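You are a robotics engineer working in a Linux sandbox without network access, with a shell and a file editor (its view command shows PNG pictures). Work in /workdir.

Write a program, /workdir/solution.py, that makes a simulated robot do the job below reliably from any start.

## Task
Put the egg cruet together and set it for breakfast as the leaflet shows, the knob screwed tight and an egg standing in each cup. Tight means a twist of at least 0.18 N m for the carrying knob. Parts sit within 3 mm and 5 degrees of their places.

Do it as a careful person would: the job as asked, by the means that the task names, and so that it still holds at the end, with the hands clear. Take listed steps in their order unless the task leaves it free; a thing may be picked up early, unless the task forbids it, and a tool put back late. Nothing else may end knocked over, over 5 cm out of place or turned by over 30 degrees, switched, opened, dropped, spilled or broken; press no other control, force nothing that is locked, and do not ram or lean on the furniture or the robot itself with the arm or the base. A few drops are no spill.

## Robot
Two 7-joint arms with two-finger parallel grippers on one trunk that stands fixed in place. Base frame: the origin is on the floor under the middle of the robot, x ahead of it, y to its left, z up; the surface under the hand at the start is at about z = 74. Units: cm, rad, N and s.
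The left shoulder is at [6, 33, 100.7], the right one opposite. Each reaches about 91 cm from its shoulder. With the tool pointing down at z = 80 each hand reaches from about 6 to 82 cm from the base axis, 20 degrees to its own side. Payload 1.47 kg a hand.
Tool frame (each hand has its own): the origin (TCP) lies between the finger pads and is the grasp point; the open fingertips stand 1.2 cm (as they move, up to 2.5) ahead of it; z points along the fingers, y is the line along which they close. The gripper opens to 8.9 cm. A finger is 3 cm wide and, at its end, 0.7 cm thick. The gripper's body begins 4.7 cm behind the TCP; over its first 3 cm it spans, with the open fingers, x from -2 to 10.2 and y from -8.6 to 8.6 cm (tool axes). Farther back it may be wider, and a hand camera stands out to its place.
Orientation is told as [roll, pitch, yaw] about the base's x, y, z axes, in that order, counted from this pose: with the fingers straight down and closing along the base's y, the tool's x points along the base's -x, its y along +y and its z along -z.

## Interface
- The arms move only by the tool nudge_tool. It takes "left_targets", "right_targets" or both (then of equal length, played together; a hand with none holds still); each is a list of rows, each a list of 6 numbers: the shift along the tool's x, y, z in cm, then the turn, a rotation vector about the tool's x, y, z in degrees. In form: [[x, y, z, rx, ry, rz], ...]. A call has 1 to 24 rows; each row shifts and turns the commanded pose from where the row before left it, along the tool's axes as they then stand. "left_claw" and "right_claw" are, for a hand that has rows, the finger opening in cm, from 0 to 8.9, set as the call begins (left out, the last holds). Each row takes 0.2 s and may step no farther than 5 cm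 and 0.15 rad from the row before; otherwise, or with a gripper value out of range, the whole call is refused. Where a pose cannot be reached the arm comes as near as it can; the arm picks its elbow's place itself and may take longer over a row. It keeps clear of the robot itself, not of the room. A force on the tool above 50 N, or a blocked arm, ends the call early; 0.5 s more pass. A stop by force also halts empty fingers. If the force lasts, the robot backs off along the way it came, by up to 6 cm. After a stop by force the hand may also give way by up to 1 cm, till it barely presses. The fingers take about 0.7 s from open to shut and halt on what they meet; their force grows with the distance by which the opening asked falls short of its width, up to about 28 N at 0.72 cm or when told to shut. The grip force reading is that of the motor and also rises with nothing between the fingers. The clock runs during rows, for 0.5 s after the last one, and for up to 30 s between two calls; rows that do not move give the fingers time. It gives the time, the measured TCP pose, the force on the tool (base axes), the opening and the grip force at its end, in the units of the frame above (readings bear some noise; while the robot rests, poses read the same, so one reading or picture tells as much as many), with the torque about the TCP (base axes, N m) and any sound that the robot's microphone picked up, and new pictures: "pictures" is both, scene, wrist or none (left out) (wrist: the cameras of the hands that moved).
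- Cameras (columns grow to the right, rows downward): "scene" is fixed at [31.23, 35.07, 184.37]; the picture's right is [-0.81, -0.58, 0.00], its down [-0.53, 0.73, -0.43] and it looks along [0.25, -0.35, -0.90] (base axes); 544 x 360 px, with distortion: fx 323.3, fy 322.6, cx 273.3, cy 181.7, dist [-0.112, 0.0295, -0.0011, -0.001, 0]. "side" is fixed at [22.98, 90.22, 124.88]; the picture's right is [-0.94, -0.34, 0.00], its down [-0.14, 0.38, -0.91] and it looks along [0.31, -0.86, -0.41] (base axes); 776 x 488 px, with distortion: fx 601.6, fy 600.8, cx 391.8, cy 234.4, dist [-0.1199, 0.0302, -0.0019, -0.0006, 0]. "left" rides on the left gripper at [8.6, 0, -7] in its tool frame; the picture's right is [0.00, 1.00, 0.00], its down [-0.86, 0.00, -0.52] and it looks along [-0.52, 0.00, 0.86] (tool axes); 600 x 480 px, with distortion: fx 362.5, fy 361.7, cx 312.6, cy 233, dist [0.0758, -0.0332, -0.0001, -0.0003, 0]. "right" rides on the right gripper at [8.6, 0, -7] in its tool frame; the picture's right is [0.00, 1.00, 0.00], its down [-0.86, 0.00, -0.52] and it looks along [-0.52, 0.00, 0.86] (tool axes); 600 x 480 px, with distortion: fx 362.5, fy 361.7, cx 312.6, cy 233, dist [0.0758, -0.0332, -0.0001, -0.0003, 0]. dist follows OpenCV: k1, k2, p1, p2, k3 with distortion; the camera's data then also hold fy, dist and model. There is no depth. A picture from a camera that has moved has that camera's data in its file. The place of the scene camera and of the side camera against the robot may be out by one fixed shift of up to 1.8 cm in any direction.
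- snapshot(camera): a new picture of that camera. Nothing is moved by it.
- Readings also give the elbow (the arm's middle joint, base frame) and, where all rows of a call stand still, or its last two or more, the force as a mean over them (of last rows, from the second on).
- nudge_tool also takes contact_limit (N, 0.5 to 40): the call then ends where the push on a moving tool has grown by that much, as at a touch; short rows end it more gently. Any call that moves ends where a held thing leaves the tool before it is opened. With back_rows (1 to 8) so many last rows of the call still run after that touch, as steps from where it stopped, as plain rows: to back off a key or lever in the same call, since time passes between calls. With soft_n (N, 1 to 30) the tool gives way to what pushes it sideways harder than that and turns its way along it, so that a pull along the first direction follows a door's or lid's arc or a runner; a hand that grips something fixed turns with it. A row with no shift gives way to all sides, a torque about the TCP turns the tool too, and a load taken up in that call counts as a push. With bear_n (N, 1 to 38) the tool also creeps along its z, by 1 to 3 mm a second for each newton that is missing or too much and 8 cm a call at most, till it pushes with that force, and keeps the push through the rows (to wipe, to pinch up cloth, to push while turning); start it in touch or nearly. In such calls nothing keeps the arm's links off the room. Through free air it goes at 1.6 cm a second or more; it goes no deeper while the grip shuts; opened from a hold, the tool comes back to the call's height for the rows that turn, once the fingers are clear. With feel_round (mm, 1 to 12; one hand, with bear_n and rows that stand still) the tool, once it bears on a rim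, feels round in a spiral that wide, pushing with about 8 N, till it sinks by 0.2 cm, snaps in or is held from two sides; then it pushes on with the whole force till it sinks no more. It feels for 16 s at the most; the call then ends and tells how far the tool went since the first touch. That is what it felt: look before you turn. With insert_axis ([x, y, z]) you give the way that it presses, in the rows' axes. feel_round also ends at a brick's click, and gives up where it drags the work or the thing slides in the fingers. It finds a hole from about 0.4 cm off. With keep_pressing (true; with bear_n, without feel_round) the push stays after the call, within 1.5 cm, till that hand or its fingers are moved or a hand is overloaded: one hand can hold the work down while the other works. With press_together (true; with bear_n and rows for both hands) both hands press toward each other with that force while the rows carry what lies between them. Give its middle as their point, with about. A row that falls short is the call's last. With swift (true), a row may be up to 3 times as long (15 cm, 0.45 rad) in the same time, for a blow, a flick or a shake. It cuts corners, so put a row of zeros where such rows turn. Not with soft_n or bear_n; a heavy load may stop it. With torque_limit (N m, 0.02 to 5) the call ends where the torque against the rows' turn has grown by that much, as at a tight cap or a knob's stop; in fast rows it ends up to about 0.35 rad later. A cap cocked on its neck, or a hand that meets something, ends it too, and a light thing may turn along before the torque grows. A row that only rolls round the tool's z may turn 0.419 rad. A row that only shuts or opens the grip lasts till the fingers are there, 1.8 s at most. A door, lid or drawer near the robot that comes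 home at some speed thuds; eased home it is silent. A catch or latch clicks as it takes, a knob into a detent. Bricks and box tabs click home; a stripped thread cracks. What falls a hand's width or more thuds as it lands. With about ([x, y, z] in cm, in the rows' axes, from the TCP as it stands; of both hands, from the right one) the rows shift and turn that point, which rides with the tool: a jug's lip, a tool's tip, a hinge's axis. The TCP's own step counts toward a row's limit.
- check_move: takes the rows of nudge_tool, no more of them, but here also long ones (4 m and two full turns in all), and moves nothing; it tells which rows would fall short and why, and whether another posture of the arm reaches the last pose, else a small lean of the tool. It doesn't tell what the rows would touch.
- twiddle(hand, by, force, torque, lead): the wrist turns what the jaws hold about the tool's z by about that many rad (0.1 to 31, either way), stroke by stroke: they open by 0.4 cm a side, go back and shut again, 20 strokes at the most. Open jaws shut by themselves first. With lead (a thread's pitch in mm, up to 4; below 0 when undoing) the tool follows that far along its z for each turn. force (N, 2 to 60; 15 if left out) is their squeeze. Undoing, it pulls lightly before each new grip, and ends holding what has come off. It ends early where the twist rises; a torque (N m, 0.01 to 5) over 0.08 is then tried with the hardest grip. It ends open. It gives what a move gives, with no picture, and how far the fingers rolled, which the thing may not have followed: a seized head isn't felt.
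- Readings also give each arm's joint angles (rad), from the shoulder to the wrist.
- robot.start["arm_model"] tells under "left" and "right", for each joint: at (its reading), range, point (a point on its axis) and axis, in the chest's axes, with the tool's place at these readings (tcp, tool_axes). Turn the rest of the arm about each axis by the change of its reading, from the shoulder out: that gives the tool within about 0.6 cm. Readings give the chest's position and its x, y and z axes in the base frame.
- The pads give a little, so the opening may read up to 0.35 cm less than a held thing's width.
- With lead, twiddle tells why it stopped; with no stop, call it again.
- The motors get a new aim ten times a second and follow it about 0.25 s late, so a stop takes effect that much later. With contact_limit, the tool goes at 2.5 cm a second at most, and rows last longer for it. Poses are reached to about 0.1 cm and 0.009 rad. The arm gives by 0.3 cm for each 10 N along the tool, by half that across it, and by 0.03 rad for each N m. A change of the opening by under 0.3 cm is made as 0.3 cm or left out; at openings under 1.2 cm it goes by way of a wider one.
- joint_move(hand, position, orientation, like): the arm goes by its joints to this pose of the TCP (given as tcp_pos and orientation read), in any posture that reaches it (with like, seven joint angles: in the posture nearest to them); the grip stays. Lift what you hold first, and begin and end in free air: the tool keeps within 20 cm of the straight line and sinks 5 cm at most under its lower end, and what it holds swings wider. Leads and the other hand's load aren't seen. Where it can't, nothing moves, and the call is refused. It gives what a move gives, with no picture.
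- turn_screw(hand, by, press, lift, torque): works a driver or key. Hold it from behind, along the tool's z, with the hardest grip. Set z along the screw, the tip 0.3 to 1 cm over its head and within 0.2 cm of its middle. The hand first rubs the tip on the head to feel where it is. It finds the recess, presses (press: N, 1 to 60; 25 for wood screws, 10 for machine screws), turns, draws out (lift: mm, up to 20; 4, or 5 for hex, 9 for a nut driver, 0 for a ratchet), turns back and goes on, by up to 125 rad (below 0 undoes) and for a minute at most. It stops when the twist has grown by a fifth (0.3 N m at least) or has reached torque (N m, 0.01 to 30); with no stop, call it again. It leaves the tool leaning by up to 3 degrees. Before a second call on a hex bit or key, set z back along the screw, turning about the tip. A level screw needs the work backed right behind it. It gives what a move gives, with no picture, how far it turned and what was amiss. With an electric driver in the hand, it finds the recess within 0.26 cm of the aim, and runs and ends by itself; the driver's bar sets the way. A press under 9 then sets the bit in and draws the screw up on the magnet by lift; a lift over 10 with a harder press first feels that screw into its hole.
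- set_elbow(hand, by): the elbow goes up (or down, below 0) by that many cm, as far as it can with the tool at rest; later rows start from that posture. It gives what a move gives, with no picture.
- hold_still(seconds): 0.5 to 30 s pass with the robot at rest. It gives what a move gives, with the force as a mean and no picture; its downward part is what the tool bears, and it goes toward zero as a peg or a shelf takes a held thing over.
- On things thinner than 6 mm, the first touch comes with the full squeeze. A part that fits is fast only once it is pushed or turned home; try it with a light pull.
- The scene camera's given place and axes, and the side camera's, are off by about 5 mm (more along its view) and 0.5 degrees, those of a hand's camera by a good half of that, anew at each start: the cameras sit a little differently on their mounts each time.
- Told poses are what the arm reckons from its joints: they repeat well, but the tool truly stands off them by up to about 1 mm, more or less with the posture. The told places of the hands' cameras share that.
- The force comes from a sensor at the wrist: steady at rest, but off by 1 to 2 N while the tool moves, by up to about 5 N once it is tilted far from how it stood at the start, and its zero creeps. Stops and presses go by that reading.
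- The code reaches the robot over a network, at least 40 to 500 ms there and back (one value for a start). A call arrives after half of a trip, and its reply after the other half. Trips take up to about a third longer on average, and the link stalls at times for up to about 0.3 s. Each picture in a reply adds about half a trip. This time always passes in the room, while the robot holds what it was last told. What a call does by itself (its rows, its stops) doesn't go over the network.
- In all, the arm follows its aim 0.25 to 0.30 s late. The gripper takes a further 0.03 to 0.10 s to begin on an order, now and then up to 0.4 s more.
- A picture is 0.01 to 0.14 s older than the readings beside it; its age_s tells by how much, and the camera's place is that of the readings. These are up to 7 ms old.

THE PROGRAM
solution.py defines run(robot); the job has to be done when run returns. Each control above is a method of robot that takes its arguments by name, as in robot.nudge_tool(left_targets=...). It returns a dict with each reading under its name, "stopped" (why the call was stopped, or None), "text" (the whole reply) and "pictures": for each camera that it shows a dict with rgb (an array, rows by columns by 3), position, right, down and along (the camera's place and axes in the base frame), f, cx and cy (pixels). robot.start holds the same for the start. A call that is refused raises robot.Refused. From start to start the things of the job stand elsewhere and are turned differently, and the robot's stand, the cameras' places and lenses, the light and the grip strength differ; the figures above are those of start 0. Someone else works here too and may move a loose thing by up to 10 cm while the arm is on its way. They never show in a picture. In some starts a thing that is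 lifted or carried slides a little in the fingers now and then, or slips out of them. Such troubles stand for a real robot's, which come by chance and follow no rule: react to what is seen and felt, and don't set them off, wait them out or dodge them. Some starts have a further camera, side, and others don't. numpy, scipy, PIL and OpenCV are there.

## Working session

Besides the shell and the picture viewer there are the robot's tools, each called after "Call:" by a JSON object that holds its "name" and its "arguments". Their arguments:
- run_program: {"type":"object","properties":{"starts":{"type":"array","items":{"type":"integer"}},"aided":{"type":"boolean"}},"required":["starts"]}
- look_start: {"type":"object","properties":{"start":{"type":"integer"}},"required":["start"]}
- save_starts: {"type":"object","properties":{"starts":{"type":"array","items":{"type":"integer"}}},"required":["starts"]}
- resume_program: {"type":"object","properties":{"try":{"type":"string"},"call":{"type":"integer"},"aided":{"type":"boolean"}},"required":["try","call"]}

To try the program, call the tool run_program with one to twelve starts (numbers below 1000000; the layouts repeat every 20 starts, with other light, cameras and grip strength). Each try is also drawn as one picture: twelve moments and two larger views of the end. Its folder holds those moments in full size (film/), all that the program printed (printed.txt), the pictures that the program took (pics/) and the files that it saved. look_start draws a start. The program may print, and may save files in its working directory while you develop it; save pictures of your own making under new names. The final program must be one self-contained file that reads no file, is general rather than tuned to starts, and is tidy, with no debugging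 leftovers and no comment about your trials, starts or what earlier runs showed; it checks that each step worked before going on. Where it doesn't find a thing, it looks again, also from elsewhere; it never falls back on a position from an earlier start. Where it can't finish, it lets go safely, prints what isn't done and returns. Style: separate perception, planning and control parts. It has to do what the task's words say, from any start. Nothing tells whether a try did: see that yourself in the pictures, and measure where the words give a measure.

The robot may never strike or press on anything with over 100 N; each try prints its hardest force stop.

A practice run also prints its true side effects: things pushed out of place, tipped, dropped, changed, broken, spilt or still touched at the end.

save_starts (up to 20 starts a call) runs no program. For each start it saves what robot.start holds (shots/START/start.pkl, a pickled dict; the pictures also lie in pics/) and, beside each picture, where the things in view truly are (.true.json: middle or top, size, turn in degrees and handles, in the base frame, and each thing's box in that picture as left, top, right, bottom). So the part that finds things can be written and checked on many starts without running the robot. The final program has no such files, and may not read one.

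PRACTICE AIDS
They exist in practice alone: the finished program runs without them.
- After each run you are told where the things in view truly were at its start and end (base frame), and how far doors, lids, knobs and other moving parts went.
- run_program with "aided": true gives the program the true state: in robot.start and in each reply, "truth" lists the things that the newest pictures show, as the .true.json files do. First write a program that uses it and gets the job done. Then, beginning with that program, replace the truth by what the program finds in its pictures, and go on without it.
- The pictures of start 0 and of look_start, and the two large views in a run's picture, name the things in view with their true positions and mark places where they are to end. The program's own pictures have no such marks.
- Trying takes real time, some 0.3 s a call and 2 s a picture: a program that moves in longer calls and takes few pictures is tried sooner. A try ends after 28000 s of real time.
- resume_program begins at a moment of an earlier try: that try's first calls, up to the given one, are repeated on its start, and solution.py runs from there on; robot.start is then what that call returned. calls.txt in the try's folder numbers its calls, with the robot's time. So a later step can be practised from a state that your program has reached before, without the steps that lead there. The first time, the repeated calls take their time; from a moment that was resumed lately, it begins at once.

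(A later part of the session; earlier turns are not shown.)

```bash
cd /workdir; cat src/40_kinematics.py src/42_routes.py src/44_grips.py src/46_transfers.py
```

```text
# ======================================================================================
# Planning
# ======================================================================================

FINGERS_DOWN = turn(Y, 180)


def tool_pose(position, heading, tilt):
    """A pose with the hand's camera toward the heading; a tilt above zero raises the camera's side."""
    return frame(origin=position) @ turn(Z, np.add(heading, 180)) @ turn(Y, tilt) @ FINGERS_DOWN


def wrapped(angles):
    return (angles + np.pi) % (2 * np.pi) - np.pi


class Kinematics:
    """Where an arm's links stand for given joint angles, and joint angles for given tool poses."""

    def __init__(self, start, hand):
        model = start["arm_model"][hand]
        chest = frame(np.transpose(start["chest axes"]), start["chest position"])
        self.side = 1 if hand == "left" else -1
        self.limits = np.array(model["range"]) + [0.08, -0.08]
        self.limits[3] = 0.45, 2.9
        self.set_axes(place(chest, model["point"]), unit(model["axis"]) @ chest[:3, :3].T)
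        to_zero = self.links(-np.array([model["at"]]))[0]
        self.set_axes(np.einsum("jab,jb->ja", to_zero[:, :3, :3], self.points) + to_zero[:, :3, 3],
                      np.einsum("jab,jb->ja", to_zero[:, :3, :3], self.axes))
        tool_axes = Rotation.from_matrix(np.transpose(model["tool_axes"])).as_matrix()
        self.tool_at_zero = to_zero[6] @ chest @ frame(tool_axes, model["tcp"])
        self.shoulder = np.array([*self.points[0, :2], self.points[1, 2]])
        self.sphere_links = ARM_SPHERES[:, 0].astype(int)
        self.sphere_centres = self.shoulder + ARM_SPHERES[:, 1:4] * [1, self.side, 1]

    def set_axes(self, points, axes):
        self.points, self.axes = points, axes
        twists = np.zeros((7, 4, 4))
        twists[:, :3, :3], twists[:, :3, 3] = np.cross(np.eye(3), axes[:, None]), np.cross(points, axes)
        self.twists, self.twists_squared = twists, twists @ twists

    def links(self, joints):
        turns = np.eye(4) + np.sin(joints)[..., None, None] * self.twists \
            + (1 - np.cos(joints))[..., None, None] * self.twists_squared
        for k in range(1, 7):
            turns[:, k] = turns[:, k - 1] @ turns[:, k]
        return turns

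    def tool(self, joints):
        return self.links(joints)[:, 6] @ self.tool_at_zero

    def spheres(self, links):
        links = links[:, self.sphere_links]
        return (links[..., :3, :3] @ self.sphere_centres[..., None])[..., 0] + links[..., :3, 3]

    def stretch(self, tools):
        """The share of the arm's length that these tool poses take at the least."""
        axis = tools[..., :3, 2]
        way = tools[..., :3, 3] - WRIST_BEHIND * axis - self.shoulder
        along = (way * axis).sum(-1)
        return np.hypot(along, np.linalg.norm(way - along[..., None] * axis, axis=-1) - WRIST_ASIDE) / ARM_LENGTH

    def first_guess(self, tools):
        way = tools[:, :3, 3] - WRIST_BEHIND * tools[:, :3, 2] - self.shoulder
        bearing = np.arctan2(way[:, 1], way[:, 0])
        joints = np.tile([0, 0.3, 0, 1.6, 0, 1.0, 0], (len(tools), 1))
        joints[:, 0] = bearing * self.axes[0, 2]
        axes = np.swapaxes(self.tool(joints)[:, :3, :3], 1, 2) @ tools[:, :3, :3]
        roll = np.arctan2(axes[:, 1, 0] - axes[:, 0, 1], axes[:, 0, 0] + axes[:, 1, 1])
        joints[:, 6] = roll * (self.axes[6] @ self.tool_at_zero[:3, 2])
        return joints

    def solve(self, tools, seeds=None, wall=None):
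        """Joint angles for the tool poses and which of them are reached.

        From seeds the joints move as little as they can, as they do in a nudge. Otherwise the arm
        takes an easy posture that keeps off the wall, which stands at that y.
        """
        joints = self.first_guess(tools) if seeds is None else np.array(np.broadcast_to(seeds, (len(tools), 7)))
        ease = np.array([0, 0, 1e-3, 0, 1e-4, 0, 0]) * (seeds is None)
        for _ in range(24 if seeds is None else 10):
            links = self.links(joints)
            axes = (links[..., :3, :3] @ self.axes[..., None])[..., 0]
            points = (links[..., :3, :3] @ self.points[..., None])[..., 0] + links[..., :3, 3]
            now = links[:, 6] @ self.tool_at_zero
            error = np.hstack([(tools - now)[:, :3, 3] / 25, np.cross(now[:, :3, :3], tools[:, :3, :3], axis=1).sum(2) / 2])
            jacobian = np.concatenate([np.cross(axes, now[:, None, :3, 3] - points) / 25, axes], 2)
            normal = jacobian @ np.swapaxes(jacobian, 1, 2) + np.diag(ease + 5e-4)
            pull = (jacobian @ error[..., None])[..., 0] - ease * joints
            if wall is not None:
                centres = self.spheres(links)
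                short = np.maximum(wall + 4 + ARM_SPHERES[:, 4] - centres[..., 1], 0)
                levers = np.cross(axes[:, :, None], centres[:, None] - points[:, :, None])[..., 1] \
                    * (np.arange(7)[:, None] <= self.sphere_links) * (short[:, None] > 0)
                normal += 5e-5 * levers @ np.swapaxes(levers, 1, 2)
                pull += 5e-5 * (levers @ short[..., None])[..., 0]
            step = np.linalg.solve(normal, pull[..., None])[..., 0]
            joints += step * np.minimum(1, 0.45 / (np.abs(step).max(1, keepdims=True) + 1e-9))
            joints[:, :6] = np.clip(joints[:, :6], *self.limits[:6].T)
        if seeds is None:
            joints[:, 6] = wrapped(joints[:, 6])
            return self.solve(tools, joints)
        facing = (now[:, :3, :3] * tools[:, :3, :3]).sum((1, 2)) > 2.9
        return joints, (np.abs(error).max(1) < 0.002) & facing & (np.abs(joints[:, 6]) < self.limits[6, 1] - 0.1)

    def awkwardness(self, joints):
        """A cost for postures near full stretch, near the wrist's dead point or far twisted."""
        return 2 * ramp(-joints[:, 3], -1.1, -0.7) + 8 * ramp(-joints[:, 3], -0.7, -0.45) \
            + ramp(-np.abs(joints[:, 5]), -0.35, 0) + 0.3 * np.abs(joints[:, 4]) + 0.1 * np.abs(joints[:, 6]) + ramp(np.abs(joints[:, 6]), 2.4, 2.9) \
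            + ramp(joints[:, 3], 2.5, 2.85)


@dataclass
class Load:
    """What a hand carries on its way: its opening, and spheres round the held part in the tool's frame."""
    width: float
    centres: np.ndarray = field(default_factory=lambda: np.zeros((0, 3)))

    def spheres(self, tools):
        centres = np.concatenate([hand_centres(self.width), self.centres])
        return place(tools, centres), np.concatenate([HAND_RADII, np.full(len(self.centres), 0.2)])


def arm_solids(body, joints):
    """The room that a resting arm takes."""
    links = body.links(joints[None])
    centres = np.concatenate([body.spheres(links)[0], place(body.tool(joints[None])[0], np.outer((-1, -8, -16), Z))])
    radii = np.concatenate([ARM_SPHERES[:, 4], (7, 11, 6)])
    return Solids(frame(origin=centres), np.outer(radii, (1, 1, 1)), radii)


def route_gaps(body, joints, load, solids):
    """For each posture, the clearance of the hand with its load and of the arm."""
    links = body.links(joints)
    return np.array([solids.clearance(*load.spheres(links[:, 6] @ body.tool_at_zero)),
                     solids.clearance(body.spheres(links), ARM_SPHERES[:, 4])])


def between(start, end, step):
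    count = max(1, int(np.ceil(np.abs(end - start).max() / step)))
    return np.linspace(start, end, count + 1)[1:]


def plan_route(body, start, goal, load, solids, level, wall):
    """The lowest string of postures from start to goal that keeps clear, or None."""
    ends = np.array([start, goal])
    tools, end_gaps = body.tool(ends), route_gaps(body, ends, load, solids)

    def clear(postures):
        away = np.linalg.norm(body.tool(postures)[:, None, :3, 3] - tools[:, :3, 3], axis=2)
        needed = (end_gaps[:, None] - 0.15 + 0.12 * np.maximum(away - 2, 0)).min(2)
        return (route_gaps(body, postures, load, solids) >= np.minimum(needed, [[1.8], [2.0]])).all()

    inward = unit((body.shoulder - tools[:, :3, 3]) * [1, 1, 0])
    routes = [[goal]]
    for rise in (0.5, 4, 8, 13, 19):
        lifts = np.outer(tools[:, 2, 3].max() + rise - tools[:, 2, 3], Z)
        stops = []
        for k in (0, 1):
            options = frame(origin=lifts[k] + np.outer((0, 3, 6, 10), inward[k])) @ tools[k]
            joints, reached = body.solve(options, ends[k])
            stops.append([joints[reached.argmax()]] if reached.any() else [])
        routes += [stops[0] + [goal], stops[1] + [goal], stops[0] + stops[1] + [goal]]
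    hubs = tool_pose([(x, body.side * y, level + 32) for x, y in ((42, 22), (42, 8), (50, 22))], 0, 0)
    for hub in body.solve(hubs, wall=wall)[0]:
        for spin in (start[6], goal[6]):
            routes.append(stops[0] + [np.append(hub[:6], spin)] + stops[1] + [goal])
            routes.append([np.append(hub[:6], spin), goal])
    for route in routes:
        legs = list(zip([start] + route, route))
        if all(clear(between(*leg, 0.025)) for leg in legs):
            return np.concatenate([between(*leg, 1.2) for leg in legs])
    return None


@dataclass
class Grip:
    """A way to hold a thing: the tool's pose in the thing's frame. An exact grip will do for the final placing."""
    tool: np.ndarray
    width: float
    cost: float
    exact: bool


def pad_spots(width, spots):
    """The tool's poses, with their costs, that bring spots of the pads (x, inset from the tip) to the origin."""
    return [(FINGERS_DOWN @ shift(x=-x, z=inset - fingertip(width)), cost) for x, inset, cost in spots]


def crosswise(height, width, spots, steepest=45, spin=0, cost=0.0, pitches=span(135, 15)):
    """Grips that close square to the thing's z, at that height; those pitched up to steepest are exact."""
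    return [Grip(shift(z=height) @ turn(Z, spin) @ turn(Y, pitch) @ spot, width, cost + extra, abs(pitch) <= steepest)
            for pitch in pitches for spot, extra in pad_spots(width, spots)]


def endwise(model, inset):
    """Grips on the two ends, which serve only to fetch a lying thing."""
    return [Grip(shift(z=model.height / 2) @ turn(X, side) @ spot, model.height, extra, False)
            for side in (-90, 90) for spot, extra in pad_spots(model.height, [(0, inset, 1.5), (0, 0.3, 2.5)])]


DEEP, SHALLOW, CORNERS = [(0, 1.5, 0)], [(0, 0.7, 0.4)], [(-0.7, 0.6, 0.9), (0.7, 0.6, 0.9)]
GRIPS = {
    COLUMN: crosswise(4.6, 2.4, DEEP + SHALLOW + CORNERS, 30) + endwise(COLUMN, 0.7),
    BAR: crosswise(0.5, 2.6, [(0, 0.25, 0)], spin=90, pitches=(0,))
    + crosswise(0.5, 2.6, [(-1.0, 0.15, 1.5), (1.0, 0.15, 1.5)], spin=90, pitches=span(30, 10))
    + [Grip(shift(y=y, z=0.5) @ turn(Z, 90) @ spot, 2.6, cost, False)
       for y in (-4.5, 4.5) for spot, cost in pad_spots(2.6, [(0, 0.25, 1)])],
    KNOB: crosswise(4.45, 2.8, [(0, 1.0, 0)], 0) + crosswise(4.45, 2.8, [(0, 0.5, 0.5)] + CORNERS, -1) + endwise(KNOB, 0.6),
    CUP: crosswise(4.25, 4.9, DEEP + SHALLOW + CORNERS) + crosswise(0.4, 3.4, SHALLOW, -1, cost=1.5)
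    + endwise(CUP, 1.2),
    EGG: crosswise(2.6, 4.3, [(0, 1.0, 0), (0, 0.5, 0.5)] + CORNERS) + endwise(EGG, 1.0),
    POT: crosswise(3.7, 2.9, DEEP + SHALLOW + CORNERS) + endwise(POT, 0.7),
    SPOON: crosswise(10.2, 0.7, [(0, 1.3, 0), (-0.5, 1.3, 0.2), (0.5, 1.3, 0.2)], 30, 90, pitches=span(45, 15))
    + crosswise(6.3, 0.7, [(0, 0.12, 2), (-1.1, 0.12, 2.5), (1.1, 0.12, 2.5)], -1),
}


BACK_OFF, LEAST_PLAY, TRANSFER_COST = 6.0, 0.7, 5.0


@dataclass
class Reach:
    """How a hand stands at a place: the tool's pose and the arm's joints."""
    cost: float
    tool: np.ndarray
    joints: np.ndarray


@dataclass
class Transfer:
    """One move of a part by one hand."""
    body: Kinematics
    grip: Grip
    source: Place
    pick: Reach
    target: Place
    put: Reach

    @property
    def cost(self):
        return TRANSFER_COST + self.grip.cost + self.pick.cost + self.put.cost


class Planner:
    """Finds a string of transfers, with stops in between to change grip or hand, that brings a part to a goal."""

    def __init__(self, scene, bodies, part, ignored=()):
        self.scene, self.bodies, self.part, self.model = scene, bodies, part, part.model
        self.flats, self.obstacles = scene.flats(), scene.obstacles(part, *ignored)
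        self.grips = GRIPS[part.model]
        self.known = {}

    def hand_gaps(self, tools, widths, rise):
        """The hand's least gap to other things on its way in and out, and its gap to the tops."""
        spheres = place(tools, hand_centres(widths))
        floor = self.flats.clearance(spheres, HAND_RADII)
        gaps = np.where(floor > 0.08, 1.5, 0)
        for back, up in ((0, 0), (1.5, 0), (3.5, 0), (BACK_OFF, 0), (0, 1.5), (0, 3), (0, 0.7 * rise), (0, rise)):
            open_ = gaps > 0.1
            moved_ = spheres[open_] + (up * Z - back * tools[open_, :3, 2])[:, None]
            gaps[open_] = np.minimum(gaps[open_], self.obstacles.clearance(moved_, HAND_RADII, 1.5))
        return gaps, floor

    def arm_costs(self, body, tools, rise):
        """Postures for the tool poses, with a cost that is infinite where the arm can't work there."""
        joints, fine = body.solve(tools, wall=self.scene.wall)
        costs = body.awkwardness(joints)
        for ends in (tools, tools @ shift(z=-BACK_OFF), shift(z=rise) @ tools):
            postures, reached = body.solve(ends, joints)
            gaps = (self.flats + self.obstacles).clearance(body.spheres(body.links(postures)), ARM_SPHERES[:, 4])
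            fine &= reached & (gaps > 1.0) & (np.abs(postures - joints).max(1) < 0.9)
            costs = np.maximum(costs, body.awkwardness(postures) + ramp(-gaps, -3, -1))
        return joints, np.where(fine, costs, np.inf)

    def reaches(self, station):
        """The best reach at the station for each arm and grip that have one."""
        if station in self.known:
            return self.known[station]
        usable = [k for k, grip in enumerate(self.grips) if grip.exact or not station.name]
        numbers = np.tile(usable, len(self.model.twins))
        tools = products(station.pose @ self.model.twins, [self.grips[k].tool for k in usable])
        tilts, slopes = angle(tools[:, :3, 2], -Z), np.abs(tools[:, 2, 1])
        keep = (tilts < 80) & (slopes < 0.62)
        numbers, tools, costs = numbers[keep], tools[keep], (0.6 * (tilts / 45) ** 2 + 3 * slopes)[keep]
        widths = np.array([self.grips[k].width + LEAST_PLAY for k in numbers])
        gaps, floor = self.hand_gaps(tools, widths, station.rise)
        costs += 4 * ramp(-gaps, -1.2, -0.1) ** 2 + ramp(-floor, -0.35, -0.08)
        best = self.known[station] = {}
        for body in self.bodies:
            rows = np.flatnonzero((gaps > 0.1) & (body.stretch(tools) < 1))
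            joints, extras = self.arm_costs(body, tools[rows], station.rise) if len(rows) else ((), ())
            for row, posture, extra in zip(rows, joints, extras):
                key, cost = (body, numbers[row]), costs[row] + extra
                if cost < (best[key].cost if key in best else np.inf):
                    best[key] = Reach(cost, tools[row], posture)
        return best

    def opening(self, grip, reach, station):
        """The opening that leaves most room both to the part and to its neighbours."""
        plays = np.array([2.4, 1.8, 1.2, LEAST_PLAY])
        gaps, _ = self.hand_gaps(np.tile(reach.tool, (len(plays), 1, 1)), grip.width + plays, station.rise)
        return grip.width + plays[np.minimum(gaps, plays / 2).argmax()]

    def transfer(self, source, target):
        """The best single move between two stations, as a list that is empty if there is none."""
        picks = self.reaches(source)
        puts = self.reaches(target) if picks else {}
        options = [Transfer(key[0], self.grips[key[1]], source, picks[key], target, puts[key])
                   for key in picks if key in puts]
        return sorted(options, key=lambda option: option.cost)[:1]

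    def free_spots(self):
        """Level, roomy spots before the base: toward the left, in the middle and toward the right."""
        middle = self.scene.base[:3, 3]
        spots = middle + lattice(np.arange(-27, 9, 1.5), span(39, 1.5))
        spots[:, 2] = self.scene.ground(spots)
        level = np.all([self.scene.ground(spots + 4.5 * way) == spots[:, 2] for way in turn(Z, span(180, 45))[:, :3, 0]], 0)
        spots = spots[level & (spots[:, 2] < middle[2] - 0.3)]
        room = np.minimum(self.obstacles.distances(spots + 1.5 * Z).min(0), 9)
        return [spots[(room - 0.15 * np.linalg.norm(spots - (middle[0] - 15, y, middle[2]), axis=1)).argmax()]
                for y in (middle[1] + 14, middle[1] / 2, middle[1] - 14)]

    def stops(self):
        """Stations where the part can wait: those where it stands, and those where it lies."""
        spots = [shift(*spot) for spot in self.free_spots()]
        standing = [holder for holder in self.scene.holders
                    if holder.model is self.model and self.scene.vacant(holder, self.part)]
        if self.model is SPOON:
            standing += [Place(SPOON, holder.pose @ turn(Z, 90), holder.depth) for holder in standing]
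        if self.model.stands:
            standing = [Place(self.model, spot) for spot in spots]
        lying = self.model.resting(self.model.rests[1:2] if self.model.turned else self.model.rests[:1], 45)
        return standing, [Place(self.model, pose) for pose in products(spots, lying)]

    def plan(self, source, goal):
        """The cheapest string of transfers that is found, or an empty one."""
        def total(string):
            return sum(step.cost for step in string) if string else np.inf

        best, (standing, lying) = self.transfer(source, goal), self.stops()
        for stops in ([[stop] for stop in standing], [[stop] for stop in lying],
                      [[first, second] for first in lying + standing for second in standing]):
            if stops and total(best) > (len(stops[0]) + 1) * (TRANSFER_COST + 2.5):
                for between_ in stops:
                    string = []
                    for leg in zip([source] + between_, between_ + [goal]):
                        string = (step := self.transfer(*leg)) and string + step
                        if not string:
                            break
                    best = min(best, string, key=total)
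        return best


def viewpoints(scene, body, joints, part, count=2):
    """Tool poses and postures from which a hand's camera has a part well in sight, and what they cost together."""
    leans = np.concatenate([np.eye(4)[None], products(turn(Z, np.arange(0, 360, 45)), turn(Y, (20, 40)))])
    spots = products(products(leans, FINGERS_DOWN @ turn(Z, np.arange(0, 360, 45))), shift(z=(-11, -15, -20)))
    tools, blockers = shift(*part.centre) @ spots, scene.obstacles(part)
    solids = scene.flats() + scene.obstacles()
    tools = tools[(body.stretch(tools) < 0.99) & (solids.clearance(*Load(FULL_OPENING).spheres(tools)) > 2.5)]
    if not len(tools):
        return [], np.inf
    postures, fine = body.solve(tools, wall=scene.wall)
    fine &= solids.clearance(body.spheres(body.links(postures)), ARM_SPHERES[:, 4]) > 2.5
    rays = place(tools, CAMERA[:3, 3]) - part.centre
    points = place(part.pose, part.model.hull[::len(part.model.hull) // 40])
    blockers = blockers[blockers.distances(part.centre)[:, 0] < 14]
    hidden = np.array([blockers.block(points, part.centre + ray).mean() for ray in rays])
    costs = np.where(fine, 0.7 * body.awkwardness(postures) + 4 * hidden + np.abs(angle(rays, Z) - 42) / 25
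                     + 0.15 * (np.linalg.norm(rays, axis=1) - 20), np.inf)
    chosen, total = [], 0
    for _ in range(count):
        ranks = costs + 0.1 * np.abs(postures - joints).sum(1)
        best = ranks.argmin()
        if np.isfinite(costs[best]):
            chosen.append((tools[best], postures[best]))
        total, joints = total + costs[best], postures[best]
        costs += 4 * (1 - np.sin(np.radians(angle(rays * [1, 1, 0], rays[best] * [1, 1, 0])))) \
            + 3 * ramp(-angle(rays, rays[best]), -50, -20)
    return chosen, total
```

```bash
cd /workdir; cat src/50_control.py src/60_job.py; cat dev/hook.py dev/x2.py dev/build.py dev/lib.py dev/t16.py dev/vd.py
```

```text
# ======================================================================================
# Control
# ======================================================================================


class Trouble(Exception):
    """A step went wrong; looking again and starting it afresh may help."""


class Arm:
    """One arm with its hand and camera. Poses are in the frame that its camera's data are told in."""

    def __init__(self, robot, hand):
        self.robot, self.hand = robot, hand
        self.body = Kinematics(robot.start, hand)
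        self.mount, self.offset, self.bias = np.eye(4), np.zeros(3), np.zeros(3)
        self.part, self.held, self.sureness = None, None, 0.0
        self.take(robot.start)

    def take(self, reply):
        readings = {key.removeprefix(self.hand + "_"): value for key, value in reply.items()}
        axes = Rotation.from_euler("xyz", readings["orientation"]).as_matrix()
        self.pose = frame(axes, readings["tcp_pos"] + self.bias + self.offset) @ FINGERS_DOWN
        self.joints = np.array(readings["joint angles"])
        self.width = readings["gripper_width"]
        self.force, self.torque = np.array(readings["force"]), np.array(readings["ft_torque"])
        self.stopped = reply.get("stopped")
        return reply

    def call(self, control, **arguments):
        try:
            return self.take(getattr(self.robot, control)(**arguments))
        except self.robot.Refused as refusal:
            raise Trouble(f"{control} was refused: {refusal}") from refusal

    def nudge(self, rows, claw=None, **options):
        if claw is not None:
            options[self.hand + "_claw"] = float(np.clip(claw, 0, FULL_OPENING))
        return self.call("nudge_tool", **{self.hand + "_targets": np.asarray(rows, float).tolist()}, **options)

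    def rows(self, start, target, pace):
        way, rotation = (target - start)[:3, 3], start[:3, :3].T @ rotation_between(start, target)
        count = int(max(1, np.ceil(np.linalg.norm(way) / pace), np.ceil(np.linalg.norm(rotation) / 0.1)))
        axes = start[:3, :3] @ Rotation.from_rotvec(np.outer(np.arange(count) / count, rotation)).as_matrix()
        return np.hstack([way @ axes, np.tile(np.degrees(rotation), (count, 1))]) / count

    def glide(self, *legs, **options):
        """Move the tool straight along (target, cm per row) legs; tells whether it got there unstopped."""
        starts = [self.pose] + [target for target, _ in legs]
        rows = np.concatenate([self.rows(start, *leg) for start, leg in zip(starts, legs)])
        for first in range(0, len(rows), 24):
            self.nudge(rows[first:first + 24], **options)
            if self.stopped:
                return False
        return True

    def swing(self, joints, target=None):
        """Go by the joints to a posture; the target is the tool's exact pose there."""
        target = self.body.tool(joints[None])[0] if target is None else target
        orientation = Rotation.from_matrix((target @ FINGERS_DOWN)[:3, :3]).as_euler("xyz")
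        self.call("joint_move", hand=self.hand, position=(target[:3, 3] - self.bias - self.offset).tolist(),
                  orientation=orientation.tolist(), like=joints.tolist())
        if self.stopped:
            raise Trouble(f"the {self.hand} arm was stopped: {self.stopped}")

    def set_opening(self, width):
        self.nudge(np.zeros((1, 6)), width)

    def view_of(self, picture):
        view = View(picture, self.mount, self.offset)
        tool = view.told @ inverse(CAMERA)
        self.bias += (tool - self.pose)[:3, 3]
        self.pose = tool
        view.hand = finger_solids(self.width).at(tool)
        if self.part:
            view.load = self.part.model.solids.at(tool @ self.held)
        return view

    def look(self, opening=None):
        return self.view_of(self.nudge(np.zeros((1, 6)), opening, pictures="wrist")["pictures"][self.hand])

    @property
    def load(self):
        return Load(self.width, place(self.held, self.part.model.hull[::19])) if self.part else Load(self.width)


# ======================================================================================
# The job
# ======================================================================================

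TIGHT = 0.26
MOST_OFF, MOST_TURNED = 0.27, 4.0


class Job:
    def __init__(self, robot):
        self.arms = self.left, self.right = Arm(robot, "left"), Arm(robot, "right")
        self.scene = Scene([arm.view_of(robot.start["pictures"][arm.hand]) for arm in self.arms])
        self.busy = self.right
        self.filled = {}

    # ---- getting about ----

    def other(self, arm):
        return self.right if arm is self.left else self.left

    def travel(self, arm, target, joints=None):
        """Go through free air to a pose, with the other arm out of the way."""
        scene, other = self.scene, self.other(arm)
        if self.busy is other:
            self.park(other)
        self.busy = arm
        if joints is None:
            (joints,), (reached,) = arm.body.solve(target[None], wall=scene.wall)
        else:
            (joints,), (reached,) = arm.body.solve(target[None], joints)
        if not reached:
            raise Trouble("a pose is out of reach")
        solids = scene.flats() + scene.obstacles(arm.part) + arm_solids(other.body, other.joints)
        route = plan_route(arm.body, arm.joints, joints, arm.load, solids, scene.level, scene.wall)
        if route is None:
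            dbg('no route', arm.hand, arm.joints, joints, target[:3, 3])  #DBG
            raise Trouble("there is no clear way")
        for posture in route[:-1]:
            arm.swing(posture)
        arm.swing(joints, target)

    def park(self, arm):
        self.travel(arm, tool_pose((34, arm.body.side * 33 + 3, self.scene.level + 28), 0, 0))
        self.busy = None

    def tour(self, arm, stops):
        """Pictures from those of the stops, each a pose with its posture or None, that the arm can get to."""
        views = []
        for pose, joints in stops:
            try:
                self.travel(arm, pose, joints)
                if arm.width < FULL_OPENING - 0.3:
                    arm.set_opening(FULL_OPENING)
                views.append(arm.look())
            except Trouble as trouble:
                dbg('tour', trouble)  #DBG
                continue
        return views

    # ---- looking ----

    def calibrate_camera(self, arm):
        scene, middle = self.scene, self.scene.base[:3, 3]
        way = middle - arm.body.shoulder
        bearing = np.degrees(np.arctan2(way[1], way[0]))
        aimed = tool_pose(middle, bearing, 22) @ shift(z=-20)
        poses = list(aimed @ turn(Z, (-135, -45, 45, 135)))
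        poses += [tool_pose(middle, bearing + side, 40) @ shift(z=-19) for side in (-55, 55)]
        views = self.tour(arm, [(pose, None) for pose in poses])
        arm.mount, base, used = calibrate(views, scene.base)
        dbg('calib', arm.hand, used, arm.mount[:3, 3], np.degrees(Rotation.from_matrix(arm.mount[:3, :3]).as_rotvec()), base[:3, 3], np.degrees(Rotation.from_matrix(base[:3, :3]).as_rotvec()))  #DBG
        if used < 3:
            raise Trouble("the base can't be seen well enough")
        if arm is self.left:
            scene.set_base(base)
        else:
            arm.offset = (scene.base - base)[:3, 3]
        for view in views:
            view.pose = shift(*arm.offset) @ view.told @ arm.mount
        return [views[1], views[-1]]

    def survey(self, arm):
        """Pictures from above of the arm's half of the table."""
        x, y = self.scene.base[:2, 3]
        side = arm.body.side
        eyes = [(x + dx, y + side * dy, self.scene.level + 35)
                for dx, dy in ((10, 12), (10, 35), (-2, 43), (-2, 20), (-14, 14), (-14, 38))]
        axes = tool_pose((0, 0, 0), 0, 31) @ CAMERA
        return self.tour(arm, [(pose, None) for pose in frame(axes[:3, :3], eyes) @ inverse(CAMERA)])

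    def look_round(self):
        views = []
        for arm in self.arms:
            views += self.calibrate_camera(arm) + self.survey(arm)
        self.scene.find_table(views)
        self.scene.find_fixtures(views)
        self.find_parts(views)

    def find_parts(self, views):
        """Find the missing parts in the views, and go close to what is doubtful."""
        scene, examined, sightings = self.scene, [], []
        for part in scene.find_parts(views):
            seen_before = [other for other in examined if other.model is part.model]
            if scene.missing(part.model) and scene.plausible(part.model, part.pose) and len(seen_before) < 5 \
                    and all(np.linalg.norm(part.centre - other.centre) > 2 for other in seen_before):
                examined.append(part)
                if self.inspect(part):
                    sightings.append(part)
                    scene.adopt(sightings, SURE)
        scene.adopt(sightings, LIKELY)

    def look_again(self):
        """Go over the whole table anew."""
        dbg('LOOK AGAIN')  #DBG
        views = [view for arm in sorted(self.arms, key=lambda arm: arm is not self.busy) for view in self.survey(arm)]
        scene = self.scene
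        for part in list(scene.parts):
            near = scene.nearest_views(views, part.centre, 4)
            if not (near and scene.locate(part, near)) and not self.inspect(part):
                self.forget(part)
        self.find_parts(views)

    def forget(self, part):
        dbg('FORGET', part.model.name, show(part.model, part.pose))  #DBG
        self.scene.parts.remove(part)
        self.filled = {goal: holder for goal, holder in self.filled.items() if holder is not part}

    def inspect(self, part):
        """Look at a part from close by and from two sides; tells whether it is still about where it was."""
        options = {arm: viewpoints(self.scene, arm.body, arm.joints, part) for arm in self.arms}
        for arm in sorted(self.arms, key=lambda arm: options[arm][1] - 2.5 * (arm is self.busy)):
            views = self.tour(arm, options[arm][0])
            if len(views) > 1:
                dump('inspect', views, self.scene, part)  #DBG
                return self.scene.locate(part, views)
        return False

    # ---- moving a part ----

    def pick(self, arm, part, transfer, opening):
        """Take hold of a part and lift it clear."""
        scene, model, planned = self.scene, part.model, transfer.pick.tool
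        self.travel(arm, planned @ shift(z=-BACK_OFF), transfer.pick.joints)
        view = arm.look(opening)
        found = fit(model, part.pose, [view], scene.obstacles(part), (0.3, 0.3, 0.02, 0.02, 0.02, 0.03), reaches=(10, 6, 4, 2))
        dbg('ready', (found.pose - part.pose)[:3, 3], 'q %.2f %.2f %.1f' % (found.outline, found.paint, found.sight), 'opening', opening)  #DBG
        dump('ready', [view], scene, part, found.pose)  #DBG
        if found.quality < 0.5 * part.quality:
            raise Trouble(f"the {model.name} is no longer where it was")
        tool = shift(*(model.centre(found.pose) - part.centre)) @ planned
        part.pose = found.pose
        if not arm.glide((tool @ shift(z=-1.5), 1.0), (tool, 0.3), contact_limit=6):
            arm.glide((tool @ shift(z=-BACK_OFF), 1.0))
            raise Trouble(f"the fingers met something on the way to the {model.name}")
        dbg('at grip', (arm.pose - tool)[:3, 3])  #DBG
        arm.set_opening(0)
        if abs(arm.width - transfer.grip.width) > 0.55:
            dbg('width', arm.width)  #DBG
            arm.set_opening(opening)
            arm.glide((tool @ shift(z=-BACK_OFF), 1.0))
            raise Trouble(f"the fingers didn't close on the {model.name} as they should")
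        view = arm.look()
        nominal = inverse(transfer.grip.tool)
        guess = model.aligned(inverse(arm.pose) @ part.pose, nominal)
        guess[1, 3] -= model.centre(guess)[1]
        found = fit(model, arm.pose @ guess, [view], scene.obstacles(part), (0.3, 0.3, 0.02, 0.01, 0.01, 0.03), reaches=(14, 8, 5, 3, 2))
        arm.part, arm.held, arm.sureness = part, model.aligned(inverse(arm.pose) @ found.pose, nominal), found.quality
        dbg('held', arm.width, (arm.held - nominal)[:3, 3], np.degrees(rotation_between(nominal, arm.held)), 'q %.2f %.2f %.1f' % (found.outline, found.paint, found.sight), err(model, found.pose))  #DBG
        dump('held', [view], scene, part, found.pose)  #DBG
        if not arm.glide((shift(z=1) @ arm.pose, 0.5), (shift(z=transfer.source.rise) @ arm.pose, 1.5)):
            raise Trouble(f"the {model.name} couldn't be lifted")

    def aim(self, arm, wanted):
        """The tool's pose that brings the held part to the wanted pose, by a fresh look at both."""
        scene, part = self.scene, arm.part
        view = arm.look()
        base = fit(BASE, scene.base, [view], scene.obstacles(part), (0.15, 0.15, 0.01, 1e-3, 1e-3, 3e-3), reaches=(5, 3, 2))
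        view.load = NOTHING
        found = fit(part.model, arm.pose @ arm.held, [view], NOTHING, (0.1, 0.1, 0.1, 0.03, 0.03, 0.03), reaches=(14, 8, 5, 3, 2))
        held = part.model.aligned(inverse(arm.pose) @ found.pose, arm.held)
        dbg('aim', 'held moved', (held - arm.held)[:3, 3], np.degrees(rotation_between(arm.held, held)), 'q %.2f %.2f %.1f' % (found.outline, found.paint, found.sight), 'base', (base.pose - scene.base)[:3, 3], 'q %.2f %.2f' % (base.outline, base.sight), err(part.model, found.pose))  #DBG
        dump('aim', [view], scene, part, found.pose, base.pose)  #DBG
        arm.held = held
        drift = base.pose @ inverse(scene.base) if base.outline > LIKELY and base.sight > 0.1 else np.eye(4)
        return drift @ wanted @ inverse(arm.held)

    def lower(self, arm, tool, depth):
        """Go down gently until the held part touches; gives how far above the pose the tool stopped."""
        legs = [(0.5 + depth, 0.6), (depth - 0.3, 0.1), (0.4, 0.3), (-0.5, 0.1)]
        arm.glide(*[(shift(z=height) @ tool, pace) for height, pace in (legs if depth > 0.8 else legs[::3])], contact_limit=4)
        dbg('lowered', (arm.pose - tool)[:3, 3], arm.force, arm.width)  #DBG
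        return (arm.pose - tool)[2, 3]

    def put(self, arm, transfer, opening):
        """Carry the held part to the transfer's target, set it down there and let go."""
        part, target = arm.part, transfer.target
        wanted = transfer.put.tool @ inverse(transfer.grip.tool)
        self.travel(arm, shift(z=target.rise) @ wanted @ inverse(arm.held), transfer.put.joints)
        tool = self.aim(arm, wanted)
        arm.glide((shift(z=target.depth + 1.2) @ tool, 1.0))
        short = self.lower(arm, tool, target.depth)
        if short > 0.4 and target.depth and part.model is not EGG:
            arm.nudge(np.zeros((2, 6)), bear_n=8, feel_round=3, insert_axis=(-Z @ arm.pose[:3, :3]).tolist())
            dbg('felt', (arm.pose - tool)[:3, 3], arm.force)  #DBG
        if part.model is KNOB and target.name:
            for _ in range(6):
                reply = arm.call("twiddle", hand=arm.hand, by=15, force=20, torque=TIGHT, lead=1.0)
                dbg('twiddled', (arm.pose - tool)[:3, 3], arm.force, arm.torque, arm.width)  #DBG
                if arm.stopped:
                    break
        part.pose = part.model.levelled(wanted)
        self.release(arm, opening)

    def release(self, arm, opening):
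        arm.set_opening(opening)
        arm.part = None
        arm.glide((arm.pose @ shift(z=-1.5), 0.5), (arm.pose @ shift(z=-BACK_OFF), 1.5))

    def advance(self, part, goal):
        """Make the next transfer on a part's way to its place."""
        scene = self.scene
        seat = scene.seat_of(part.model, part.pose)
        planner = Planner(scene, [arm.body for arm in self.arms], part)
        plan = planner.plan(Place(part.model, part.pose, seat.depth if seat else 0.0), goal)
        dbg('plan', goal.name, [desc(t) for t in plan])  #DBG
        if not plan:
            raise Trouble(f"there is no way to bring the {part.model.name} to its place")
        transfer = plan[0]
        arm = self.left if transfer.body is self.left.body else self.right
        self.pick(arm, part, transfer, planner.opening(transfer.grip, transfer.pick, transfer.source))
        self.put(arm, transfer, min(planner.opening(transfer.grip, transfer.put, transfer.target), transfer.grip.width + 1.2))

    def candidates(self, goal):
        """The parts that could fill a place, the handiest first."""
        parts = [part for part in self.scene.parts if part.model is goal.model and part not in self.filled.values()]
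        if goal.model is POT:
            parts.sort(key=lambda pot: -lightness(pot.pose, pot.views, self.scene.obstacles(pot)))
            return parts[:1]
        return sorted(parts, key=lambda part: np.linalg.norm(part.centre - goal.pose[:3, 3]))

    def fill(self, goal):
        part = self.candidates(goal)[0]
        for _ in range(4):
            if not self.inspect(part):
                raise Trouble(f"the {part.model.name} is not where it was")
            off, turned = part.model.deviation(part.pose, goal.pose)
            dbg('deviation', goal.name, off, turned, (part.centre - part.model.centre(goal.pose)))  #DBG
            if off < 1.2 and turned < 15:
                self.filled[goal] = part
                return
            self.advance(part, goal)


# ---- development hook (never in the final file) ----
import os, pickle, time, sys
np.set_printoptions(suppress=True, linewidth=200, precision=2)
_LOG = None; _TRUTH = []; _CLOCK = [0]; _N = [0]; _PICS = [0]
def dbg(*a):
    s = ' '.join('%.2f' % x if isinstance(x, (float, np.floating)) else str(x) for x in a)
    if _LOG: print('[%d %.0f %.0f]' % (_N[0], _CLOCK[0], time.process_time()), s, file=_LOG, flush=True)
    elif VERBOSE: print(s)
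VERBOSE = True
def show(model, pose):
    return '%s t%.0f h%.0f' % (model.centre(pose).round(2), angle(pose[:3, 2], Z), np.degrees(np.arctan2(pose[1, 2], pose[0, 2])))
_NAMES = {'column': 'wooden column', 'cup': 'egg cup', 'egg': 'boiled egg', 'spoon': 'egg spoon'}
def err(model, pose):
    c = [t for t in _TRUTH if t['name'].endswith(model.name)]
    if not c: return ''
    t = min(c, key=lambda t: np.linalg.norm(t['centre'] - model.centre(pose)))
    return 'ERR %s truth tilt %s' % ((model.centre(pose) - t['centre']).round(2), t['tilt'])
_D = [0]
def dump(name, views, scene, part=None, pose=None, base=None):
    if not _LOG: return
    sol = lambda s: (s.poses, s.halves, s.roundings)
    out = [dict(pic=v._pic, pose=v.pose, told=v.told, hand=sol(v.hand)) for v in views]
    pickle.dump(dict(views=out, base=scene.base, table=scene.table, trays=scene.trays, furn=sol(scene.furniture), parts=[(p.model.name, p.pose) for p in scene.parts if p is not part],
                     part=part and (part.model.name, part.pose), pose=pose, basefit=base, truth=list(_TRUTH)), open('d%03d_%s.pkl' % (_N[0], name), 'wb'))
def desc(t):
    return '%s:%.1f+%.1f+%.1f(t%.0f>%.0f)%s'%('L' if t.body.side>0 else 'R',t.grip.cost,t.pick.cost,t.put.cost,angle(t.pick.tool[:3,2],-Z),angle(t.put.tool[:3,2],-Z),'' if t.target.name else '@t%.0f'%angle(t.target.pose[:3,2],Z))
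_view_init = View.__init__
def _vi(self, picture, *a, **k):
    _view_init(self, picture, *a, **k); self._pic = picture
View.__init__ = _vi
class Spy:
    def __init__(s, robot): s.r = robot; s.start = robot.start; s.Refused = robot.Refused
    def __getattr__(s, name):
        def f(**k):
            _N[0] += 1
            try: r = getattr(s.r, name)(**k)
            except s.Refused as e: dbg('REFUSED', name, e); raise
            _CLOCK[0] = r.get('clock', _CLOCK[0])
            if r.get('truth') is not None and r.get('pictures'): _TRUTH[:] = r['truth']
            extra = [l for l in r.get('text', '').split('\n') if l and not l.startswith(('clock', 'left_', 'right_', 'chest', 'truth', 'left joints', 'right joints'))]
            if r.get('stopped') or any('sound' in e or 'hear' in e for e in extra) or name == 'twiddle' or k.get('feel_round'): dbg('   >>', name, str(r.get('stopped')).split('; the comm')[0].replace('the force on the tool changed by as much as was asked', 'touch'), '|', ' | '.join(e for e in extra if not e.startswith('stopped'))[:200])
            return r
        return f
def hooked(main):
    def run(robot):
        global _LOG
        _LOG = open('log.txt', 'w')
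        try:
            import re; from json import load as _l; from glob import glob as _g
            s = int(re.search(r'start(\d+)', os.getcwd()).group(1)) % 20
            _TRUTH[:] = [t for f in _g(f'/workdir/shots/{s}/pics/*.true.json') for t in _l(open(f))['things']]
        except Exception as e: dbg('no truth', e)
        try: main(Spy(robot))
        except Exception:
            import traceback; dbg(traceback.format_exc()); print('CRASH', traceback.format_exc()[-300:])
        dbg('end')
    return run
def run(robot):
    job = Job(robot); job.look_round()
    for goal in job.scene.places:
        try: job.fill(goal)
        except Trouble as t:
            dbg('TROUBLE', t); print(goal.name, t); break
import glob,sys
src=''.join(open(f).read() for f in sorted(glob.glob('/workdir/src/*.py')))
if sys.argv[1:]==['final']:
    src=''.join(l for l in src.splitlines(True) if not l.rstrip().endswith('#DBG'))
    open('/workdir/solution.py','w').write(src.rstrip()+'\n')
else:
    src+=open('/workdir/dev/hook.py').read()
    for f in sys.argv[1:]: src+=open(f).read()
    src+='\nrun = hooked(run)\n'
    open('/workdir/solution.py','w').write(src)
compile(open('/workdir/solution.py').read(),'solution.py','exec')
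import glob as _g, os as _o
for _f in sorted(_g.glob('/workdir/src/*.py')): exec(compile(open(_f).read(),_f,'exec'))
exec(open("/workdir/dev/hook.py").read())
from mont import mont, start, truth, load, log
np.set_printoptions(suppress=True,linewidth=200,precision=3)
def crop(v,c,r,out=300,pts=(),cols=((255,0,0),(0,255,0),(0,255,255))):
    uv,d=v.project(np.array(c,float)); R=r*v.focal[0]/d; k=R*2/out
    M=np.array([[k,0,uv[0]-R],[0,k,uv[1]-R]])
    im=np.clip(cv2.warpAffine(v.image,M,(out,out),flags=cv2.INTER_CUBIC|cv2.WARP_INVERSE_MAP),0,255).astype(np.uint8)
    for P,col in zip(pts,cols):
        for q in (v.project(P)[0]-(uv-R))/k:
            if 0<=q[0]<out-2 and 0<=q[1]<out-2: im[int(q[1]+.5):int(q[1]+.5)+2,int(q[0]+.5):int(q[0]+.5)+2]=col
    return im
def outline(shapes,pose,v):
    out=[]
    for s in shapes:
        P,T,ok=s.edges(place(inverse(pose),v.eye)[None]); out.append(place(pose,P[0][ok[0]]))
    return np.concatenate(out)
import pickle, glob
def survey(s):
    f=glob.glob(f'/workdir/runs/00[78]_start{s}/survey.pkl')[0]
    d=pickle.load(open(f,'rb')); views=[]
    for o in d['views']:
        v=View(o['pic']); v.pose=o['pose']; v.told=o['told']; v.hand=Solids(*o['hand']); views.append(v)
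    sc=Scene.__new__(Scene); sc.set_base(d['base']); sc.trays=[]; sc.holders=[]; sc.furniture=NOTHING; sc.parts=[]
    _TRUTH[:]=truth(s%20)
    return views,sc
def plane(v,o,u,w,ur,vr,res,step=1,gain=1):
    us=np.arange(ur[0],ur[1],res); vs=np.arange(vr[1],vr[0],-res)
    W,U=np.meshgrid(vs,us,indexing='ij'); P=np.asarray(o)+U[...,None]*np.asarray(u)+W[...,None]*np.asarray(w)
    im=np.clip(gain*cv2.remap(v.image,v.project(P)[0].astype(np.float32),None,cv2.INTER_CUBIC),0,255).astype(np.uint8)
    for a in np.arange(np.ceil(ur[0]/step)*step,ur[1],step):
        c=int(round((a-ur[0])/res))
        if c<im.shape[1]: im[::6,c]=(0,255,255); cv2.putText(im,'%g'%a,(c+1,im.shape[0]-3),0,0.4,(255,0,0),1)
    for a in np.arange(np.ceil(vr[0]/step)*step,vr[1],step):
        r=int(round((vr[1]-a)/res))
        if r<im.shape[0]: im[r,::6]=(0,255,255); cv2.putText(im,'%g'%a,(1,r-1),0,0.4,(255,0,0),1)
    return im
MODELS={m.name:m for m in STOCK}
def loaddump(f):
    d=pickle.load(open(f,'rb')); views=[]
    for o in d['views']:
        v=View(o['pic']); v.pose=o['pose']; v.told=o['told']; v.hand=Solids(*o['hand']); views.append(v)
    sc=Scene.__new__(Scene); sc.set_base(d['base']); sc.table=d['table']; sc.trays=d['trays']; sc.furniture=Solids(*d['furn'])
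    sc.holders=[h.at(sc.trays[-1]) for h in TRAY_HOLDERS]; sc.parts=[Part(MODELS[n],p) for n,p in d['parts']]
    part=d['part'] and Part(MODELS[d['part'][0]],d['part'][1])
    _TRUTH[:]=d['truth']
    return views,sc,part,d
def seen(model,pose,v,blockers=NOTHING):
    P=outline(model.shapes,pose,v); return P[v.sees(P,blockers)]
exec(open('/workdir/dev/lib.py').read())
import sys,time
VERBOSE=False
def scene_of(s):
    d=pickle.load(open(f'/workdir/tmp/scene{s}.pkl','rb')); sc=Scene.__new__(Scene); sc.set_base(d['base']); sc.trays=d['trays']; sc.furniture=Solids(*d['furn'])
    sc.holders=[h.at(sc.trays[1]) for h in TRAY_HOLDERS]; M={m.name:m for m in STOCK}; sc.parts=[Part(M[n],p) for n,p in d['parts']]; return sc
def desc(t):
    return '%s:%.1f+%.1f+%.1f(t%.0f>%.0f)%s'%('L' if t.body.side>0 else 'R',t.grip.cost,t.pick.cost,t.put.cost,angle(t.pick.tool[:3,2],-Z),angle(t.put.tool[:3,2],-Z),'' if t.target.name else '@t%.0f'%angle(t.target.pose[:3,2],Z))
if __name__=='__main__':
  for s in map(int,sys.argv[1:]):
    sc=scene_of(s); st=start(s%20); bodies=[Kinematics(st,h) for h in ('left','right')]; placed=set(); t0=time.time(); out=[]
    for goal in sc.places:
        c=[p for p in sc.parts if p.model is goal.model and p not in placed]
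        if not c: out.append(goal.name+' MISSING'); continue
        res=[]
        for p in sorted(c,key=lambda p:angle(p.pose[:3,2],Z)):
            seat=sc.seat_of(p.model,p.pose)
            plan=Planner(sc,bodies,p).plan(Place(p.model,p.pose,seat.depth if seat else 0),goal)
            if plan: res.append((sum(t.cost for t in plan),p,plan)); break
        if not res: out.append(goal.name+' NOPLAN '+show(c[0].model,c[0].pose)); p=c[0]
        else:
            cost,p,plan=res[0]
            if cost>8.2: out.append(goal.name+' '+' '.join(map(desc,plan)))
        p.pose=goal.pose; placed.add(p)
    print('==',s,'%.0fs'%(time.time()-t0),' | '.join(out),flush=True)
exec(open('/workdir/dev/lib.py').read())
import sys
run=glob.glob(f'/workdir/runs/{sys.argv[1]}*')[0]; size=int(sys.argv[2]); ims=[];lab=[]
for n in sys.argv[3:]:
    for f in sorted(glob.glob(f'{run}/d{n}*.pkl')):
        views,sc,part,d=loaddump(f)
        pose=d['pose']
        if pose is None: sc.parts.append(part); sc.locate(part,views); pose=part.pose
        for v in views:
            pts=[seen(part.model,pose,v)]+([seen(BASE,d['basefit'],v,part.model.solids.at(pose))] if d['basefit'] is not None else [])
            im=crop(v,part.model.centre(pose),max(3.6,part.model.height*0.6,(part.model is BAR)*5),size,pts)
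            ims.append(np.clip(im*(200/np.percentile(im,97)),0,255).astype(np.uint8)); lab.append(f.split('/')[-1][1:-4])
mont(ims,max(1,1320//size),'/workdir/tmp/a.png',lab)
```

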